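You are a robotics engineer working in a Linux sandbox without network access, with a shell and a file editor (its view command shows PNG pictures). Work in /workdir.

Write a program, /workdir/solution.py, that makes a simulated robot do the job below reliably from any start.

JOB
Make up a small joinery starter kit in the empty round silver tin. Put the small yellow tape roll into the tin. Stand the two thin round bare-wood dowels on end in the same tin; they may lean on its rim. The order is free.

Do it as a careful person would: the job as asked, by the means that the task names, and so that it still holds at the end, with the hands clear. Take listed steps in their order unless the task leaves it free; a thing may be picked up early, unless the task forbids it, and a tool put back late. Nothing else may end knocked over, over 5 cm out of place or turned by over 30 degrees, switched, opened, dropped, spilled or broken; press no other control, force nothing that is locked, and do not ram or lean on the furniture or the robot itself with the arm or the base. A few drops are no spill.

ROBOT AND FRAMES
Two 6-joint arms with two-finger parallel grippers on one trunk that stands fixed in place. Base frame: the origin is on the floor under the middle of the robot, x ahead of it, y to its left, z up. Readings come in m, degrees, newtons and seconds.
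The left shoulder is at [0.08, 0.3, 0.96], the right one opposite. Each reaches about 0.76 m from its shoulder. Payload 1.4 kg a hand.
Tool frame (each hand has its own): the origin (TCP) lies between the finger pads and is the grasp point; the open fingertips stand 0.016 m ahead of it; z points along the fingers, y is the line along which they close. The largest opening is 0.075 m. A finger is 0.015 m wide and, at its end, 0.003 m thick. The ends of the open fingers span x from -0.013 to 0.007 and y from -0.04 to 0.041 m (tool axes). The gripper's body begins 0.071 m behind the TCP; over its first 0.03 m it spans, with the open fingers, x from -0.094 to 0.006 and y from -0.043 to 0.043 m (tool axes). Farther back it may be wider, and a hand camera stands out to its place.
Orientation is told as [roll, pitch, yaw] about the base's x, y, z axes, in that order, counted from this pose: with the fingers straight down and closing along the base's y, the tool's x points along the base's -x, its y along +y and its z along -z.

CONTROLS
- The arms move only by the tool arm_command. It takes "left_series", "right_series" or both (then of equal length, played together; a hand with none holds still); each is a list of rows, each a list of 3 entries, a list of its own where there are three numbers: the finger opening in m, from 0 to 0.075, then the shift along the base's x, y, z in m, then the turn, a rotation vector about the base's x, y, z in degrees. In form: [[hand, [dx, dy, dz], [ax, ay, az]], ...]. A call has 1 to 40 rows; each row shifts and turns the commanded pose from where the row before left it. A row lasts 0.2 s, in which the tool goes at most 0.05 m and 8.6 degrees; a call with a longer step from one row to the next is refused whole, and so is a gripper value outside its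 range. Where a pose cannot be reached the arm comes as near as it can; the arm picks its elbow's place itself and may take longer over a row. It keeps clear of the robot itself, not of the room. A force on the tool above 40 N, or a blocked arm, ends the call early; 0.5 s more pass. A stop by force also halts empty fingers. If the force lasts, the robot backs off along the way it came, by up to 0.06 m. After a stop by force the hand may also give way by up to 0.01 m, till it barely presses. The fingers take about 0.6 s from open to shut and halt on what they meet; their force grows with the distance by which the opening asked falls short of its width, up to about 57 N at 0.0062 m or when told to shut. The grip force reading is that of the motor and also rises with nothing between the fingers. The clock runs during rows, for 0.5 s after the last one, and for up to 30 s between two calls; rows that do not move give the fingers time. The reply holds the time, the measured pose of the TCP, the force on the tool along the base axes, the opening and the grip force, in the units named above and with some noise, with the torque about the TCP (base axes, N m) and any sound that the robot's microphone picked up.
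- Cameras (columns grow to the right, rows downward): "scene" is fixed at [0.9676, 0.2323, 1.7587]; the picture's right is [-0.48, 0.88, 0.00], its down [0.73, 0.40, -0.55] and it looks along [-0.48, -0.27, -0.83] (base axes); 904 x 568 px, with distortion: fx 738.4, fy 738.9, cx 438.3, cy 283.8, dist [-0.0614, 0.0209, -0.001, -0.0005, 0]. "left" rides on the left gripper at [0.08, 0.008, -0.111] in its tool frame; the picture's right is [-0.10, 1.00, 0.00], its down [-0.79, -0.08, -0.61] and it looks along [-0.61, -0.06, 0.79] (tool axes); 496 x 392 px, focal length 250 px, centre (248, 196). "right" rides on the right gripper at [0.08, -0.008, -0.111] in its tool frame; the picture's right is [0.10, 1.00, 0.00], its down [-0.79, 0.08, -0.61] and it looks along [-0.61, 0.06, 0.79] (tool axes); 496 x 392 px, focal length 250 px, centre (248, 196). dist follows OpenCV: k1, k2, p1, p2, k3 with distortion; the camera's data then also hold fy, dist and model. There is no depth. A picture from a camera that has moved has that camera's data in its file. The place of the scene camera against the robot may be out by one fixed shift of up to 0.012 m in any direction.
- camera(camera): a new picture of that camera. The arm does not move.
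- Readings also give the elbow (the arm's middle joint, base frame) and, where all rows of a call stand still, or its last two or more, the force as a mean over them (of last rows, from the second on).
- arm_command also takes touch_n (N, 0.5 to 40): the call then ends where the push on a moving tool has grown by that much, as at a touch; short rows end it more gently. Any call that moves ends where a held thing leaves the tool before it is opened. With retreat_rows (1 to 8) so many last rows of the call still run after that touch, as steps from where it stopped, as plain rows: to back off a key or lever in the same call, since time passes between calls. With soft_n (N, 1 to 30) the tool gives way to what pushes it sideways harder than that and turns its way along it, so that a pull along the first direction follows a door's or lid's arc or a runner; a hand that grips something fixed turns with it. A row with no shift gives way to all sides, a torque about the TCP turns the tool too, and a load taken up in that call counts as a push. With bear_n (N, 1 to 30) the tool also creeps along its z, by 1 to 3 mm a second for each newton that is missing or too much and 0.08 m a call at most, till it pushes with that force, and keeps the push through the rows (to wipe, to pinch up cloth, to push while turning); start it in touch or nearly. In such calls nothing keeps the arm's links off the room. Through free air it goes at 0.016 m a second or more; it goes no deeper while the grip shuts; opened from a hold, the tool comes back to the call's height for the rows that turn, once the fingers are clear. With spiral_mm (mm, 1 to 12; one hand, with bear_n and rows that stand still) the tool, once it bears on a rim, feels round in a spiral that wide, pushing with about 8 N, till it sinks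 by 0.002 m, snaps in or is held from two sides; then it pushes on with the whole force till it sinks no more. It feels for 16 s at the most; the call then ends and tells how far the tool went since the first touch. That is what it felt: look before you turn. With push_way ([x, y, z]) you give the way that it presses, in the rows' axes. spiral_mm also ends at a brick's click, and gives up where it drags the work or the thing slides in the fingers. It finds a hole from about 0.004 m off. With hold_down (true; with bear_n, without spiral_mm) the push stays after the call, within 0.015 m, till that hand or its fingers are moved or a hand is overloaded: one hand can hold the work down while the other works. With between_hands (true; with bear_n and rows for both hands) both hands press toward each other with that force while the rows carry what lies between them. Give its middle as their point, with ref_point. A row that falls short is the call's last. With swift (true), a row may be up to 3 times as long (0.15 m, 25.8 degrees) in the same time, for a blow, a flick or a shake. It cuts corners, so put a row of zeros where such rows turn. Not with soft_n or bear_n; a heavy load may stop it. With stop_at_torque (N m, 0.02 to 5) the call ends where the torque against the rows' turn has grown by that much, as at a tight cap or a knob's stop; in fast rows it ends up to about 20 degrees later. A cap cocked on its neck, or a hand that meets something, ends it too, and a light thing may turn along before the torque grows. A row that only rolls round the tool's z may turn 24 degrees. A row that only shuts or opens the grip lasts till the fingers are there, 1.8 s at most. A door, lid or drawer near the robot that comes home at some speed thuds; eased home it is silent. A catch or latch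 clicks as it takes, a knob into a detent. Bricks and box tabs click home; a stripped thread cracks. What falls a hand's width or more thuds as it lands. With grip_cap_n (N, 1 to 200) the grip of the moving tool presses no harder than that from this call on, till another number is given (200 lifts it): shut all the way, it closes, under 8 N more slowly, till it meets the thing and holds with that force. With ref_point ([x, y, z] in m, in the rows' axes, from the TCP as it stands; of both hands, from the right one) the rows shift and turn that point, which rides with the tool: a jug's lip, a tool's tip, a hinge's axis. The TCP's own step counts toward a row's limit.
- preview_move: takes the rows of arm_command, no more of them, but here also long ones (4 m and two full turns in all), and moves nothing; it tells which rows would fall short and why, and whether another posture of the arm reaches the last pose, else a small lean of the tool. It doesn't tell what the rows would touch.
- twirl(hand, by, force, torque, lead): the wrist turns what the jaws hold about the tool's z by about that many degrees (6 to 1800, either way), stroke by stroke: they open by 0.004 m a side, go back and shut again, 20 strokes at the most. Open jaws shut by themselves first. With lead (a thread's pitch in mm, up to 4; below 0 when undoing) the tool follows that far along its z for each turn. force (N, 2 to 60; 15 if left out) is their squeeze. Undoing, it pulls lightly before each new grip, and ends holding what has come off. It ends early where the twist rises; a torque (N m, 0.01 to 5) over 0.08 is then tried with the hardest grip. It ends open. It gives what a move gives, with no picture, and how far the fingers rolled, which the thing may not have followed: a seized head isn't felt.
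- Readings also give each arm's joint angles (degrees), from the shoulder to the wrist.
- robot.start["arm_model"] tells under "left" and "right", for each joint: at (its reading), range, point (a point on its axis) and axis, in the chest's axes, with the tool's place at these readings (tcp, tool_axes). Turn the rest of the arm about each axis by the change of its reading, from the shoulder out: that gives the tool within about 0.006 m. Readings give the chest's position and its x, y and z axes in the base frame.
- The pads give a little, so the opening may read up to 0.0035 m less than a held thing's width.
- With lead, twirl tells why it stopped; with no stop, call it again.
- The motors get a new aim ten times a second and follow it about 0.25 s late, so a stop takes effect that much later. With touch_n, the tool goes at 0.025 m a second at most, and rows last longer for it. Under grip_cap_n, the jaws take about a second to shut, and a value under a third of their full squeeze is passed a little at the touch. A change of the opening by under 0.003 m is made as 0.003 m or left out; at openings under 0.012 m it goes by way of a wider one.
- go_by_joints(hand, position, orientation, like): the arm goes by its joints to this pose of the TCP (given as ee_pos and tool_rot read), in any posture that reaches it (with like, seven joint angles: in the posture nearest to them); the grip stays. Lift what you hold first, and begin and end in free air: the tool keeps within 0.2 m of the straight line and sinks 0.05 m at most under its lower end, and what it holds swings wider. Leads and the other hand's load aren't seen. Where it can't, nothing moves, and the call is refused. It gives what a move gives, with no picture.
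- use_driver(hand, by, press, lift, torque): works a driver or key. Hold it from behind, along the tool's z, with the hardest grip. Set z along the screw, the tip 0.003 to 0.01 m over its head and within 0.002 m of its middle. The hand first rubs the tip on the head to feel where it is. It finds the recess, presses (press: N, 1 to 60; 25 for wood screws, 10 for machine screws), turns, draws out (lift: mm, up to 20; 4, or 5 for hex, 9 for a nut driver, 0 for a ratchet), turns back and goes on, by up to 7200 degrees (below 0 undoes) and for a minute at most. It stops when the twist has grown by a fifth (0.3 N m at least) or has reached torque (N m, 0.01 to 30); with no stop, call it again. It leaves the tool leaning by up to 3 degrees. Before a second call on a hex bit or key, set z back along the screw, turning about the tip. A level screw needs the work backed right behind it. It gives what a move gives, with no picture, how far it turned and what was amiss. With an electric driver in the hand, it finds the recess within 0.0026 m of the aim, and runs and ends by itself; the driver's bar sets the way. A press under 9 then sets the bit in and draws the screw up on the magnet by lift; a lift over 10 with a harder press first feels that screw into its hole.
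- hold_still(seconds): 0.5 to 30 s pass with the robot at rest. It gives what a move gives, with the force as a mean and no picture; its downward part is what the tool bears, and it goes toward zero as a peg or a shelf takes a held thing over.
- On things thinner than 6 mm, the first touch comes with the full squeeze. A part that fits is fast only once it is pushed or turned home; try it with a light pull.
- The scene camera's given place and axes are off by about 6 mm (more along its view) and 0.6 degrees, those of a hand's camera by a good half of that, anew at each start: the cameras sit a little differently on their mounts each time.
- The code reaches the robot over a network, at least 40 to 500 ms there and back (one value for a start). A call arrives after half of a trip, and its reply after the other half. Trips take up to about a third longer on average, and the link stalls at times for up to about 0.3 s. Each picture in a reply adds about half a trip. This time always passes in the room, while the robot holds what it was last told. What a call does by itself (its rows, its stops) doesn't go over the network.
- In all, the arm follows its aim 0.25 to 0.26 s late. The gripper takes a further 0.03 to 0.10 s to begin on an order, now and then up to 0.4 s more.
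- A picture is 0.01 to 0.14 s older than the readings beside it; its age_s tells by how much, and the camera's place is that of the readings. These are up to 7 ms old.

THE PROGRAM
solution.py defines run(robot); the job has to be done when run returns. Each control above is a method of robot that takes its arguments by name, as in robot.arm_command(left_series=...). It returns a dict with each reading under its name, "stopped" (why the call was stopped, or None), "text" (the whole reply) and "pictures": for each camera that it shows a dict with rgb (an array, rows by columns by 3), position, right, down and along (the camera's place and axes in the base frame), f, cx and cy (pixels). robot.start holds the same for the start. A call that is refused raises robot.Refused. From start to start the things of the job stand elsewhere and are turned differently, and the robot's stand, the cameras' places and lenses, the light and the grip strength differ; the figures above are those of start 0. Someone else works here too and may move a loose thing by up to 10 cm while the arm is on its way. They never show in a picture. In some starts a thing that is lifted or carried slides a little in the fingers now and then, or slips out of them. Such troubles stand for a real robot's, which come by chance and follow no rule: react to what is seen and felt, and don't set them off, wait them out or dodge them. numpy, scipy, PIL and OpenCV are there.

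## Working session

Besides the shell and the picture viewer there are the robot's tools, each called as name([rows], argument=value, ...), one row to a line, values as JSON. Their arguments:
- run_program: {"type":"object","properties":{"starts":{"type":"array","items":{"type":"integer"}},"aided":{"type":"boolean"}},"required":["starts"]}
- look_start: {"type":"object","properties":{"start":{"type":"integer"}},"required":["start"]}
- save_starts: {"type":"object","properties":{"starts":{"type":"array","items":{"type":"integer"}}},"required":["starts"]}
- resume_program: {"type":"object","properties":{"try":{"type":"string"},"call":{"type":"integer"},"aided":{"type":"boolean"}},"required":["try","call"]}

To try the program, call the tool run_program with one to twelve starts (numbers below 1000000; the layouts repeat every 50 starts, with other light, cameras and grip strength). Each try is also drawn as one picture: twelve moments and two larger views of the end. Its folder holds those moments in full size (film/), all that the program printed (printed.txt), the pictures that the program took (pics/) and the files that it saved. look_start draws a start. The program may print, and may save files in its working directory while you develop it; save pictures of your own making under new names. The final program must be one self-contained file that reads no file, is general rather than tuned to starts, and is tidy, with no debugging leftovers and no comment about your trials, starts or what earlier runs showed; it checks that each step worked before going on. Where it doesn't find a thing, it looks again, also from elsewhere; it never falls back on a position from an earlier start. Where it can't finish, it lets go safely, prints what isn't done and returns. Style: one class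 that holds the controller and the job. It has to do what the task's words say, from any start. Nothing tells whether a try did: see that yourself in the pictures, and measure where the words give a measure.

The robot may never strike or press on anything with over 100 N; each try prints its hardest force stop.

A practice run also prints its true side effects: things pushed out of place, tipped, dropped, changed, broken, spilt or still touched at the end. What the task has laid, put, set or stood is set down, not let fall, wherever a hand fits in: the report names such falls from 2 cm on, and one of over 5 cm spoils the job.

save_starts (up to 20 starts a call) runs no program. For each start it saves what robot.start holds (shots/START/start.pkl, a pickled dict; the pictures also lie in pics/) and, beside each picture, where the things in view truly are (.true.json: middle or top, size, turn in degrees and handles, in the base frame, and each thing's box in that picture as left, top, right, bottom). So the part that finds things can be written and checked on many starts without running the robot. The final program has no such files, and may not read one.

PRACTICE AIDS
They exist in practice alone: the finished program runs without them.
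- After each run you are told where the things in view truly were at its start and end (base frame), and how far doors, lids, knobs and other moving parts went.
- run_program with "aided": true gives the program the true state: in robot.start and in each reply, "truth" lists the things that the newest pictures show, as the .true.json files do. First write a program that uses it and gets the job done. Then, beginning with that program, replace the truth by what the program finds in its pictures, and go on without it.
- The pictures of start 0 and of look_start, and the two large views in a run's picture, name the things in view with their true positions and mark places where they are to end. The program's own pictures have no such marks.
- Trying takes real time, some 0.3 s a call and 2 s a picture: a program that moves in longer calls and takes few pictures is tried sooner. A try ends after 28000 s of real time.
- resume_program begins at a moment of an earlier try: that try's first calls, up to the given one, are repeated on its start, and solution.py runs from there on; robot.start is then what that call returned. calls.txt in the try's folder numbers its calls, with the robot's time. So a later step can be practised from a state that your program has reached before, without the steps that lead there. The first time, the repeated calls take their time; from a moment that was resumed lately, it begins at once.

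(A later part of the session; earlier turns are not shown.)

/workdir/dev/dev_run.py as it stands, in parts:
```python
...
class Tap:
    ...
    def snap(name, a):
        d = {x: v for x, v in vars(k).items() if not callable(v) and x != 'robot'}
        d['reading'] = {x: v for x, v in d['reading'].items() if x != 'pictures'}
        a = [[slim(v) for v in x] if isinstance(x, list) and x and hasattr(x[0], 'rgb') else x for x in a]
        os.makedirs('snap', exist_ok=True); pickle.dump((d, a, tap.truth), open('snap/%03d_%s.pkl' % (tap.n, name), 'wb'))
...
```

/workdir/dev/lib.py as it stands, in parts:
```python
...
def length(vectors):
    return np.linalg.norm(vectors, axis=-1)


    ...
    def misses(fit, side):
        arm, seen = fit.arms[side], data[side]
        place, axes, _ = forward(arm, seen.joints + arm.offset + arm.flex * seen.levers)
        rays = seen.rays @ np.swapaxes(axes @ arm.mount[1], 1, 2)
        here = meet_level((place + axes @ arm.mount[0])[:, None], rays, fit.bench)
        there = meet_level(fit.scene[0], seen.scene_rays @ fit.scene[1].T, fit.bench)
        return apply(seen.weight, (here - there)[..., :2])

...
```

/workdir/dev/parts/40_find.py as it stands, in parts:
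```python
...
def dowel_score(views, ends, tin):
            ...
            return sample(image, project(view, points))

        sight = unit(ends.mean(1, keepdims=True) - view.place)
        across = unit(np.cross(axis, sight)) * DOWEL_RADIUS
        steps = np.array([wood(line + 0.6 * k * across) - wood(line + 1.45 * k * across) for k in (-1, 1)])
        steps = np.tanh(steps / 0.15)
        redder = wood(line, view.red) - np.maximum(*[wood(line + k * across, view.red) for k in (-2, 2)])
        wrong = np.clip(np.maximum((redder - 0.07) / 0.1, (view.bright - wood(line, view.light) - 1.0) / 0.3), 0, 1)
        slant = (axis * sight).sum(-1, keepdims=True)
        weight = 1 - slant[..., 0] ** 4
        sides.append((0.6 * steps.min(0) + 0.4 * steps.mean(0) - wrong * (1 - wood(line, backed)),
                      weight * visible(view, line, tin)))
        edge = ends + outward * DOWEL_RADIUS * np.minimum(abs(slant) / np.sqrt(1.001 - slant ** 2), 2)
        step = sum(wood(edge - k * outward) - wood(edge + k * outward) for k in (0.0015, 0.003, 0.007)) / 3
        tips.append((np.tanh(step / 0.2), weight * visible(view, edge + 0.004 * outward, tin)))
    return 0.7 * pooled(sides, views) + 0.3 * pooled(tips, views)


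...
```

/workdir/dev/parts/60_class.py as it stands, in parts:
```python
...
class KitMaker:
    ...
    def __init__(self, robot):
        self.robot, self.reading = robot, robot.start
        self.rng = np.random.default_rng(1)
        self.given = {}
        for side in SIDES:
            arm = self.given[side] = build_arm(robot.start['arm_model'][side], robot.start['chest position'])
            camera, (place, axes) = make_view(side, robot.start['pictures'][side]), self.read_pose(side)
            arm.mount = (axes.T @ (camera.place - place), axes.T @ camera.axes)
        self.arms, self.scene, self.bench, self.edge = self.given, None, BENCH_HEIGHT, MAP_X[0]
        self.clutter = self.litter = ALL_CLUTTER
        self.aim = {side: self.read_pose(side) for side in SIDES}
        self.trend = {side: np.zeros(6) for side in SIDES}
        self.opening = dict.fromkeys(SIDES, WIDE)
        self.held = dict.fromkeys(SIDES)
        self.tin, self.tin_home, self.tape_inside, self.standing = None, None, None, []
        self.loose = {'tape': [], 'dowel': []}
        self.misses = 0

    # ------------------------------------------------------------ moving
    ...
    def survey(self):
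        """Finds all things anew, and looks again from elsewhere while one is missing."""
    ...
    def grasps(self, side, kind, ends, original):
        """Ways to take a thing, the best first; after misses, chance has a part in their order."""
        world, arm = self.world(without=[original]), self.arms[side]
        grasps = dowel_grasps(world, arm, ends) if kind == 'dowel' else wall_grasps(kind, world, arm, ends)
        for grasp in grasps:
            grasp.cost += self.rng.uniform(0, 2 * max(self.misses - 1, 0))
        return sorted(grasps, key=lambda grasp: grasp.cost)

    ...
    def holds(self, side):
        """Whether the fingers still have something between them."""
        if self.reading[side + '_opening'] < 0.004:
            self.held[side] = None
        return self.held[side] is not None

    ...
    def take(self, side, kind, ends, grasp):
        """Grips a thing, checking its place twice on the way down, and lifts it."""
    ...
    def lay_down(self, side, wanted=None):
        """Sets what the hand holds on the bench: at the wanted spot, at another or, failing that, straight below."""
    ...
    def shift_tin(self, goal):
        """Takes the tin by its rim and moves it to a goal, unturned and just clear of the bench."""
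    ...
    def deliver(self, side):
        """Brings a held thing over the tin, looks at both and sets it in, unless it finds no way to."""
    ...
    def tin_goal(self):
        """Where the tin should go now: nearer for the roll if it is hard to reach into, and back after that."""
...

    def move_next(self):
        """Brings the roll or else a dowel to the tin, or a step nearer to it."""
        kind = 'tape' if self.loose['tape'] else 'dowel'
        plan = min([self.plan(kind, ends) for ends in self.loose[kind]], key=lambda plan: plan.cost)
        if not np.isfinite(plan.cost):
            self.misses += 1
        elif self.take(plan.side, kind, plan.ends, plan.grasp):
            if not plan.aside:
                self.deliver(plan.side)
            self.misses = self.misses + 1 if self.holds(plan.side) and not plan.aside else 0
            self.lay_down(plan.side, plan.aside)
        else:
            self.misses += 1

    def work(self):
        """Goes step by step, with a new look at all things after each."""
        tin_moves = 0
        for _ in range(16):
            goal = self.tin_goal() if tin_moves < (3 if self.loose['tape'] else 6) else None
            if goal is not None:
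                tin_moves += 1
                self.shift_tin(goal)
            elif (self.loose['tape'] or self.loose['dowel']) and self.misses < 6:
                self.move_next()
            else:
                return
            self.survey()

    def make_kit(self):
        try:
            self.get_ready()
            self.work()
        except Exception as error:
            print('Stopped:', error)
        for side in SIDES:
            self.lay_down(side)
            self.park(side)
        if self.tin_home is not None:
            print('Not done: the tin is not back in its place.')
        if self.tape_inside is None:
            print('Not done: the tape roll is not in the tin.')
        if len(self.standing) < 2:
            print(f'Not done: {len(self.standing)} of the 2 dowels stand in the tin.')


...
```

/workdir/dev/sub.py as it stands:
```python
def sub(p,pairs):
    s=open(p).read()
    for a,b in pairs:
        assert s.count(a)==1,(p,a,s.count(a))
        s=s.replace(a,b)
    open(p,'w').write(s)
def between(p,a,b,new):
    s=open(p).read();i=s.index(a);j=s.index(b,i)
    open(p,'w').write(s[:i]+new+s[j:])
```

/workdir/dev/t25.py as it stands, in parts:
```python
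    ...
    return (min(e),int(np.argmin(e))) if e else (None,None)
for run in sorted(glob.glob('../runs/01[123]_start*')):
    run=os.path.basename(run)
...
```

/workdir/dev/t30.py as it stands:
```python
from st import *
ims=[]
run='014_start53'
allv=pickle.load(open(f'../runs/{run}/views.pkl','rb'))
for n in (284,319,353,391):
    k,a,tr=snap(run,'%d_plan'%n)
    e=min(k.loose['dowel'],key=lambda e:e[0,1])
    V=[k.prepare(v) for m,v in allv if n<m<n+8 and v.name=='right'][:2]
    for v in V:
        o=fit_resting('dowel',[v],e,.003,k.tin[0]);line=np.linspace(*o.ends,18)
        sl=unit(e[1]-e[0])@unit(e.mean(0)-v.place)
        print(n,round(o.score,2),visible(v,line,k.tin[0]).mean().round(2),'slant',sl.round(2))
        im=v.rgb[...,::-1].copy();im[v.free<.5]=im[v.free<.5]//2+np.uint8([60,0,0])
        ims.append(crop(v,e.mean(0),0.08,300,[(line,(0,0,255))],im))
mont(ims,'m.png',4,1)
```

View /workdir/dev/m.png

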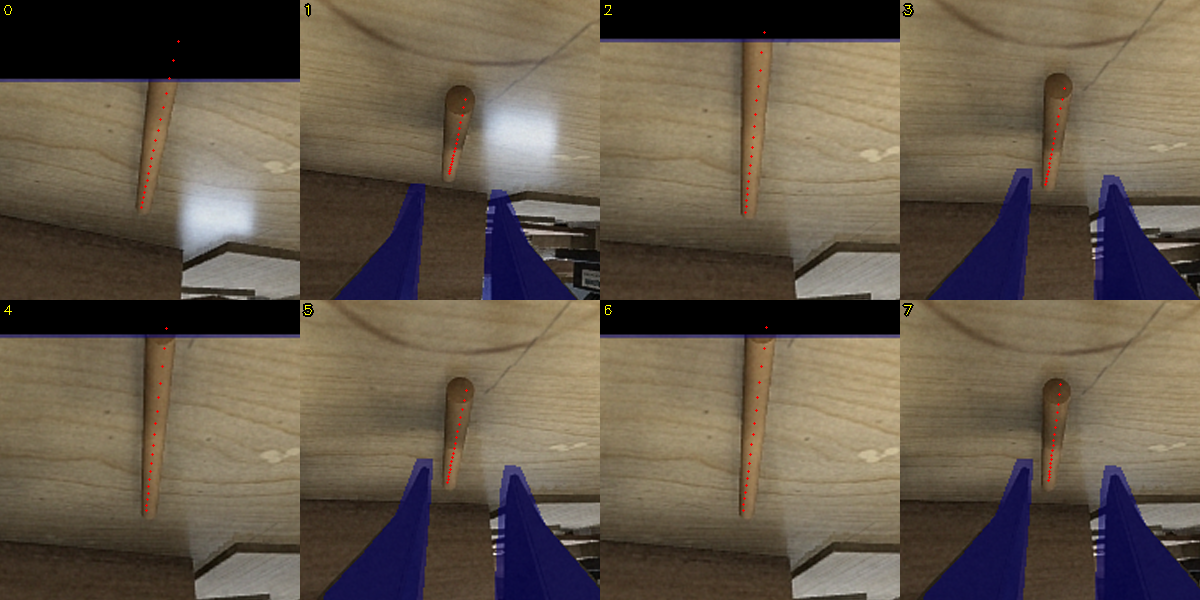

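```bash
cd /workdir/dev; cat > e1.py <<'E'
from sub import *
sub('parts/40_find.py',[("""        slant = (axis * sight).sum(-1, keepdims=True)
        weight = 1 - slant[..., 0] ** 4
""","""        slant = (axis * sight).sum(-1, keepdims=True)
        weight = np.minimum(length(np.cross(axis, sight)) / 0.45, 1)
""")])
P='parts/60_class.py'
sub(P,[("        self.misses = 0\n","        self.misses = []\n"),
('''"""Ways to take a thing, the best first; after misses, chance has a part in their order."""''','''"""Ways to take a thing, the best first; those like one that has just failed come later."""'''),
("""            grasp.cost += self.rng.uniform(0, 2 * max(self.misses - 1, 0))
""","""            grasp.cost += 2.5 * sum(length(grasp.place - miss.place) < 0.03 and grasp.axes[:, 2] @ miss.axes[:, 2] > 0.93
                                    for miss in self.misses)
""")])
between(P,"    def move_next(self):","    def make_kit(",'''    def move_next(self):
        """Brings the roll or else a dowel to the tin, or a step nearer to it."""
        kind = 'tape' if self.loose['tape'] else 'dowel'
        plan = min([self.plan(kind, ends) for ends in self.loose[kind]], key=lambda plan: plan.cost)
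        if not np.isfinite(plan.cost):
            return
        self.misses.append(plan.grasp)
        if self.take(plan.side, kind, plan.ends, plan.grasp):
            if not plan.aside:
                self.deliver(plan.side)
            if plan.aside or not self.holds(plan.side):
                self.misses = []
            self.lay_down(plan.side, plan.aside)

    def work(self):
        """Goes step by step, with a new look at all things after each."""
        tin_moves = 0
        for _ in range(20):
            goal = self.tin_goal() if tin_moves < (3 if self.loose['tape'] else 6) else None
            if goal is not None:
                tin_moves += 1
                self.shift_tin(goal)
            elif self.loose['tape'] or self.loose['dowel']:
                self.move_next()
            else:
                return
            self.survey()

''')
sub('t30.py',[("k,a,tr=snap(run,'%d_plan'%n)","k,a,tr=snap(run,'%d_plan'%n);k.misses=[]")])
E
python3 e1.py; ./build.sh dev_run.py; sed -i "s/01\[123\]_start/01[1234]_start/" t25.py; (OMP_NUM_THREADS=1 python3 t25.py "(2.5,1)") > o1.txt 2>&1 & OMP_NUM_THREADS=1 python3 t30.py; grep -A22 "^> set_in #22[0-9]" ../runs/014_start19/trace.txt | cut -c1-170 | head -26; ./tr.sh 014_start55 170 | grep -v "^    fit\|lay_down.*None\|tin_goal\|lower.*True\|search t\|search_ins" | head -44; wait; cat o1.txt
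```

```text
284 0.9 0.83 slant 0.91
284 0.82 1.0 slant 0.97
319 0.89 0.94 slant 0.88
319 0.89 1.0 slant 0.95
353 0.9 0.94 slant 0.88
353 0.86 1.0 slant 0.95
391 0.91 0.94 slant 0.88
391 0.84 1.0 slant 0.95
> set_in #222 left R(cost=1.956,swerve=[-0.0,0.016,-0.0])
> lower #222 left R(cost=1.956,swerve=[-0.0,0.016,-0.0]) [0.095,0.075,0.06,0.045,0.03,0.012]
  #223 t645 l 2 [0.4815, -0.0426, 1.1054] F [2.4, -8.6, 1.8] op 0.0084 58.8  
  settled [0.8, -2.1, -1.8] [-0.1 -0.1  0.2]
  #224 t646 l 3 [0.4813, -0.0422, 1.0868] F [1.8, -8.2, 1.5] op 0.0084 59.1  
  settled [0.7, -1.5, -0.5] [-0.1 -0.3 -0.1]
  #225 t648 l 3 [0.4812, -0.0409, 1.075] F [2.9, -9.9, 2.3] op 0.0084 59.1  
  settled [0.7, -0.1, 2.8] [-0.4 -0.2  0.1]
  #226 t649 l 4 [0.4822, -0.0514, 1.0568] F [-1.7, 8.1, -0.4] op 0.0084 58.9  
  #227 t650 l 2 [0.4812, -0.0497, 1.0516] F [3.3, -7.6, 0.9] op 0.0084 58.8  
  settled [0.9, -0.6, -5.6] [ 0.6  0.3 -0. ]
  #228 t652 l 3 [0.4805, -0.0572, 1.0411] F [-1.3, 8.2, -1.1] op 0.0084 59.4  
  settled [0.3, -0.0, -1.1] [ 0.8  0.3 -0. ]
  #229 t653 l 3 [0.48, -0.0574, 1.031] F [0.9, -1.1, 1.3] op 0.0084 59.0  
  settled [-0.1, -0.2, 6.7] [-0.7 -0.6  0.2]
  #230 t655 l 6 [0.4785, -0.0586, 1.028] F [-1.7, 2.2, 4.3] op 0.0084 59.2  
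< lower #230 False cpu 0.0
  #231 t656 l 3 [0.4811, -0.0584, 1.0439] F [-0.3, 2.1, -1.6] op 0.0084 58.8  
  #232 t658 l 5 [0.4821, -0.0434, 1.0675] F [1.9, -7.3, 1.4] op 0.0084 59.3  
  #233 t660 l 6 [0.4823, -0.0439, 1.105] F [-3.7, 12.1, -2.8] op 0.0084 58.8  
< set_in #233 None cpu 0.1
> hover #233 left R(cost=1.956,swerve=[-0.0,0.016,-0.0])
  #234 t669 r 38 [0.1659, -0.5244, 1.0377] F [2.6, -1.0, 2.8] op 0.0241 0.1  
    search dowel [('[0.638,0.231,0.893]', 0.93)]
    search_standing  []
    search dowel [('[0.638,0.232,0.893]', 0.89), ('[0.508,0.072,0.893]', 0.49)]
< survey #110 tin [0.619,0.004,0.888] tape ['[0.65,-0.205,0.888]'] in None lying ['[0.638,0.232,0.893]', '[0.508,0.072,0.893]'] standing [] cpu 18
> shift_tin #110 [0.57,-0.095,0.888]
< shift_tin #125 None cpu 0.5
    search dowel [('[0.637,0.232,0.893]', 0.9), ('[0.507,0.074,0.893]', 0.49)]
< survey #144 tin [0.573,-0.088,0.888] tape ['[0.65,-0.204,0.888]'] in None lying ['[0.637,0.232,0.893]', '[0.507,0.074,0.893]'] standing [] cpu 6
< plan #144 R(3.784,side=right,grasp=R(1.485,swerve=[0.0,0.0,0.0],key=[-1,41],held=[[0.011,0.022,0.019],[-0.001,0.022,0.005]]),aside=None) cpu 0.6
> take #144 right tape [[0.65,-0.204,0.888],[0.65,-0.204,0.907]] R(1.485,swerve=[0.0,0.0,0.0],key=[-1,41],held=[[0.011,0.022,0.019],[-0.001,0.022,0.005]])
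< take #154 True cpu 0.3
> deliver #154 right
< find_in_hand #162 True cpu 0.9
> set_in #162 right R(2.465,swerve=[0.0,0.0,0.0],fall=0.01216,room=0.006081)
> is_down #171 right
< is_down #173 True cpu 0.1
< set_in #177 None cpu 0.2
< deliver #177 None cpu 1.8
    search dowel [('[0.637,0.232,0.893]', 0.97), ('[0.508,0.072,0.893]', 0.59)]
    search_standing  []
< survey #206 tin [0.574,-0.087,0.888] tape [] in [0.3, -7.4, 4.0] lying ['[0.637,0.232,0.893]', '[0.508,0.072,0.893]'] standing [] cpu 8
> shift_tin #206 [0.619,0.004,0.888]
< shift_tin #222 None cpu 0.5
    search dowel [('[0.636,0.232,0.893]', 0.86)]
    search_standing  []
    search dowel [('[0.637,0.231,0.893]', 0.89)]
    search_standing  []
    search dowel [('[0.638,0.232,0.893]', 0.89)]
    search_standing  []
< survey #308 tin [0.623,0.006,0.888] tape [] in [4.8, -1.5, 4.0] lying ['[0.638,0.232,0.893]'] standing [] cpu 26
< plan #308 R(1.883,side=left,grasp=R(1.107,swerve=[0.0,0.0,0.0],key=[180,32,0.126],held=[[-0.106,0.0,0.081],[0.013,-0.0,0.006]]),aside=None) cpu 0.5
> take #308 left dowel [[0.706,0.216,0.893],[0.569,0.247,0.893]] R(1.107,swerve=[0.0,0.0,0.0],key=[180,32,0.126],held=[[-0.106,0.0,0.081],[0.013,-0.0,0.006]])
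< take #318 True cpu 0.2
> deliver #318 left
    search_gripped  [('[0.603,0.023,1.053]', 0.97)]
< find_in_hand #325 True cpu 0.5
> set_in #325 left R(0.9004,swerve=[-0.0,0.0,-0.0])
> is_down #332 left
    search_gripped  [('[0.604,0.022,0.953]', 0.72)]
< find_in_hand #334 True cpu 0.4
< is_down #334 True cpu 0.5
< set_in #338 None cpu 0.5
< deliver #338 None cpu 2.0
    search dowel [('[0.509,0.068,0.893]', 0.61)]
missed 013_start14 211 1 [(0.66, 0.012), (0.44, 0.02)]
(2.5, 1) true 75 [0.51 0.62 0.78] [(0.51, '3_start11:364'), (0.52, '3_start0:377'), (0.53, '3_start11:390')]
 false [(0.66, '3_start14:211', np.int64(1)), (0.44, '3_start14:211', np.int64(1)), (0.34, '3_start13:252', np.int64(1)), (0.33, '1_start4:219', np.int64(1)), (0.32, '4_start6:133', 0), (0.32, '3_start10:131', 0)]
```

```bash
cd /workdir/dev; ls; wc -l parts/*.py; cat parts/10_head.py parts/20_geom.py
```

```text
arm.py
ba.py
base.py
base2.py
build.sh
dev_cal.py
dev_run.py
dev_track.py
e1.py
errm.py
exlib.py
kin.py
lib.py
m.png
m1.png
m2.png
mont.py
o1.txt
o2.txt
odd.sh
parts
parts_v1
reg.py
st.py
sub.py
t1.py
t10.py
t11.py
t12.py
t13.py
t14.py
t15.py
t16.py
t17.py
t18.py
t19.py
t2.py
t20.py
t21.py
t22.py
t23.py
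t24.py
t25.py
t26.py
t27.py
t28.py
t29.py
t3.py
t30.py
t4.py
t5.py
t6.py
t7.py
t8.py
t9.py
tex.py
ties.py
tr.sh
   24 parts/10_head.py
  133 parts/20_geom.py
  190 parts/30_calib.py
  320 parts/40_find.py
   94 parts/50_plan.py
  240 parts/55_grasp.py
  584 parts/60_class.py
 1585 total
"""Puts a tape roll into a tin and stands two dowels in it.

Each arm first calibrates itself against the grain of the bench. Things are then found by fitting
their shapes to the pictures, and each grasp is planned together with the way of setting down.
Lengths are in metres and angles in degrees; a pose is a pair of a place and a matrix of axes.
"""
from types import SimpleNamespace as Record

import cv2
import numpy as np
from scipy.optimize import least_squares
from scipy.spatial import cKDTree
from scipy.spatial.transform import Rotation

SIDES = ('left', 'right')
UP = np.array([0.0, 0.0, 1.0])
TOOL_DOWN = np.diag([-1.0, 1.0, -1.0])

BENCH_HEIGHT = 0.88
TIN_RADIUS, TIN_INSIDE, TIN_HEIGHT, TIN_FLOOR = 0.045, 0.0435, 0.075, 0.004
TAPE_RADIUS, TAPE_HOLE, TAPE_HEIGHT = 0.031, 0.016, 0.019
DOWEL_RADIUS, DOWEL_LENGTH = 0.005, 0.14


# ---------------------------------------------------------------- geometry and kinematics

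def length(vectors):
    return np.linalg.norm(vectors, axis=-1)


def unit(vectors):
    return vectors / np.maximum(length(vectors), 1e-9)[..., None]


def grid(*values):
    """All combinations of the values, one flat array for each argument."""
    return [a.ravel() for a in np.meshgrid(*values, indexing='ij')]


def heading(degrees):
    """Level unit vectors."""
    angle = np.radians(degrees)
    return np.stack([np.cos(angle), np.sin(angle), np.zeros_like(angle)], -1)


def about(index, degrees):
    """Rotation matrices about the x, y or z axis."""
    angle = np.radians(np.asarray(degrees, float))
    i, j = (index + 1) % 3, (index + 2) % 3
    out = np.zeros(angle.shape + (3, 3))
    out[..., index, index] = 1.0
    out[..., i, i] = out[..., j, j] = np.cos(angle)
    out[..., j, i] = np.sin(angle)
    out[..., i, j] = -np.sin(angle)
    return out


def turn(vector):
    """Rotation matrices from rotation vectors."""
    return Rotation.from_rotvec(vector, degrees=True).as_matrix()


def turn_between(before, after):
    return Rotation.from_matrix(after @ np.swapaxes(before, -1, -2)).as_rotvec(degrees=True)


def carry(points, place, axes):
    """Points that ride with a pose, or with each of many poses, in the base frame."""
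    return place[..., None, :] + points @ np.swapaxes(axes, -1, -2)


def apply(axes, vectors):
    return np.einsum('...ij,...j->...i', axes, vectors)


def gap_to_rod(points, start, end):
    """Distance of points from a line segment."""
    run = end - start
    share = np.clip(((points - start) * run).sum(-1) / (run * run).sum(-1), 0, 1)
    return length(points - start - share[..., None] * run)


MOVING_JOINTS = [0, 1, 3, 4, 5, 6]
SQUARE_POSTURE = np.array([0.0, 0.0, 0.0, 90.0, 0.0, 90.0, 0.0])
HAND_MASS = np.array([-0.04, 0.0, -0.10])
TOOL_AHEAD = np.array([[0.0, 0.0, 1.0], [0.0, 1.0, 0.0], [-1.0, 0.0, 0.0]])


def build_arm(model, chest):
    """Link lengths and joint ranges, counted from the posture with the forearm and tool ahead.

    The joints are yaw, shoulder, elbow, pitch, swing and roll.
    """
    spin, shift, points, axes = np.eye(3), np.array(chest, float), [], []
    for k in MOVING_JOINTS:
        point, axis = np.array(model['point'][k]), unit(np.array(model['axis'][k]))
        points.append(spin @ point + shift)
        axes.append(spin @ axis)
        step = turn(axis * (SQUARE_POSTURE[k] - model['at'][k]))
        shift, spin = shift + spin @ (point - step @ point), spin @ step
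    sign = np.sign([axis[i] for axis, i in zip(axes, (2, 1, 1, 1, 2, 0))])
    ends = (np.array(model['range']).T - SQUARE_POSTURE)[:, MOVING_JOINTS] * sign
    base = np.array([points[0][0], points[0][1], points[1][2]])
    wrist = np.array([points[4][0], base[1], points[5][2]])
    return Record(base=base, links=np.diff([base, *points[1:4], wrist], axis=0) * [1, 0, 1],
                  tool=(spin @ model['tcp'] + shift - wrist) * [1, 0, 1],
                  low=ends.min(0), high=ends.max(0), tilt=np.eye(3), offset=np.zeros(6), flex=np.zeros(6))


def forward(arm, joints):
    """The tool's place and axes, and the places of shoulder, elbow, forearm's end and wrist."""
    yaw = arm.tilt @ about(2, joints[..., 0])
    frames = [yaw] + [yaw @ about(1, joints[..., 1:k].sum(-1)) for k in (2, 3, 4)]
    chain = arm.base + np.cumsum([frame @ link for frame, link in zip(frames, arm.links)], axis=0)
    hand = frames[-1] @ about(2, joints[..., 4]) @ about(0, joints[..., 5])
    return chain[-1] + hand @ arm.tool, hand @ TOOL_AHEAD, chain


def inverse(arm, place, axes):
    """The joints for tool poses, and their room to the nearest limit (below 0: out of reach)."""
    hand = arm.tilt.T @ axes @ TOOL_AHEAD.T
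    wrist = (place - arm.base) @ arm.tilt - hand @ arm.tool
    yaw = np.degrees(np.arctan2(wrist[..., 1], wrist[..., 0]))
    local = about(2, -yaw) @ hand
    pitch = np.arctan2(-local[..., 2, 0], local[..., 0, 0])
    swing = np.arcsin(np.clip(local[..., 1, 0], -1, 1))
    roll = np.arctan2(-local[..., 1, 2], local[..., 1, 1])
    inner, upper, fore, outer = (complex(link[0], -link[2]) for link in arm.links)
    goal = length(wrist[..., :2]) - 1j * wrist[..., 2] - inner - outer * np.exp(1j * pitch)
    cosine = (abs(goal) ** 2 - abs(upper) ** 2 - abs(fore) ** 2) / (2 * abs(upper * fore))
    bend = np.arccos(np.clip(cosine, -1, 1))
    elbow = bend - np.angle(fore / upper)
    shoulder = np.angle(goal / (upper + fore * np.exp(1j * elbow)))
    joints = np.stack([yaw, *np.degrees([shoulder, elbow, pitch - shoulder - elbow, swing, roll])], -1)
    return joints, np.where(abs(cosine) < 1, joint_room(arm, joints), -90.0)


def levers(arm, joints):
    """The lever of the hand's weight about each joint."""
    place, axes, _ = forward(arm, joints[..., None, :] + np.eye(7, 6, -1))
    height = (place + axes @ HAND_MASS)[..., 2]
    return np.degrees(height[..., :1] - height[..., 1:])


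def joint_error(arm, joints):
    """How far the true joint angles lie from those that are read."""
    return arm.offset + arm.flex * levers(arm, joints)


def joint_room(arm, joints):
    """Degrees to the nearest joint limit or to the stretched elbow, by the true and the read angles."""
    both = np.stack([joints, joints - arm.offset])
    bend = both[..., 2] + np.degrees(np.arctan2(arm.links[1][2], arm.links[1][0])
                                     - np.arctan2(arm.links[2][2], arm.links[2][0]))
    return np.minimum(np.minimum(both - arm.low, arm.high - both).min(-1), bend - 12.0).min(0)
```

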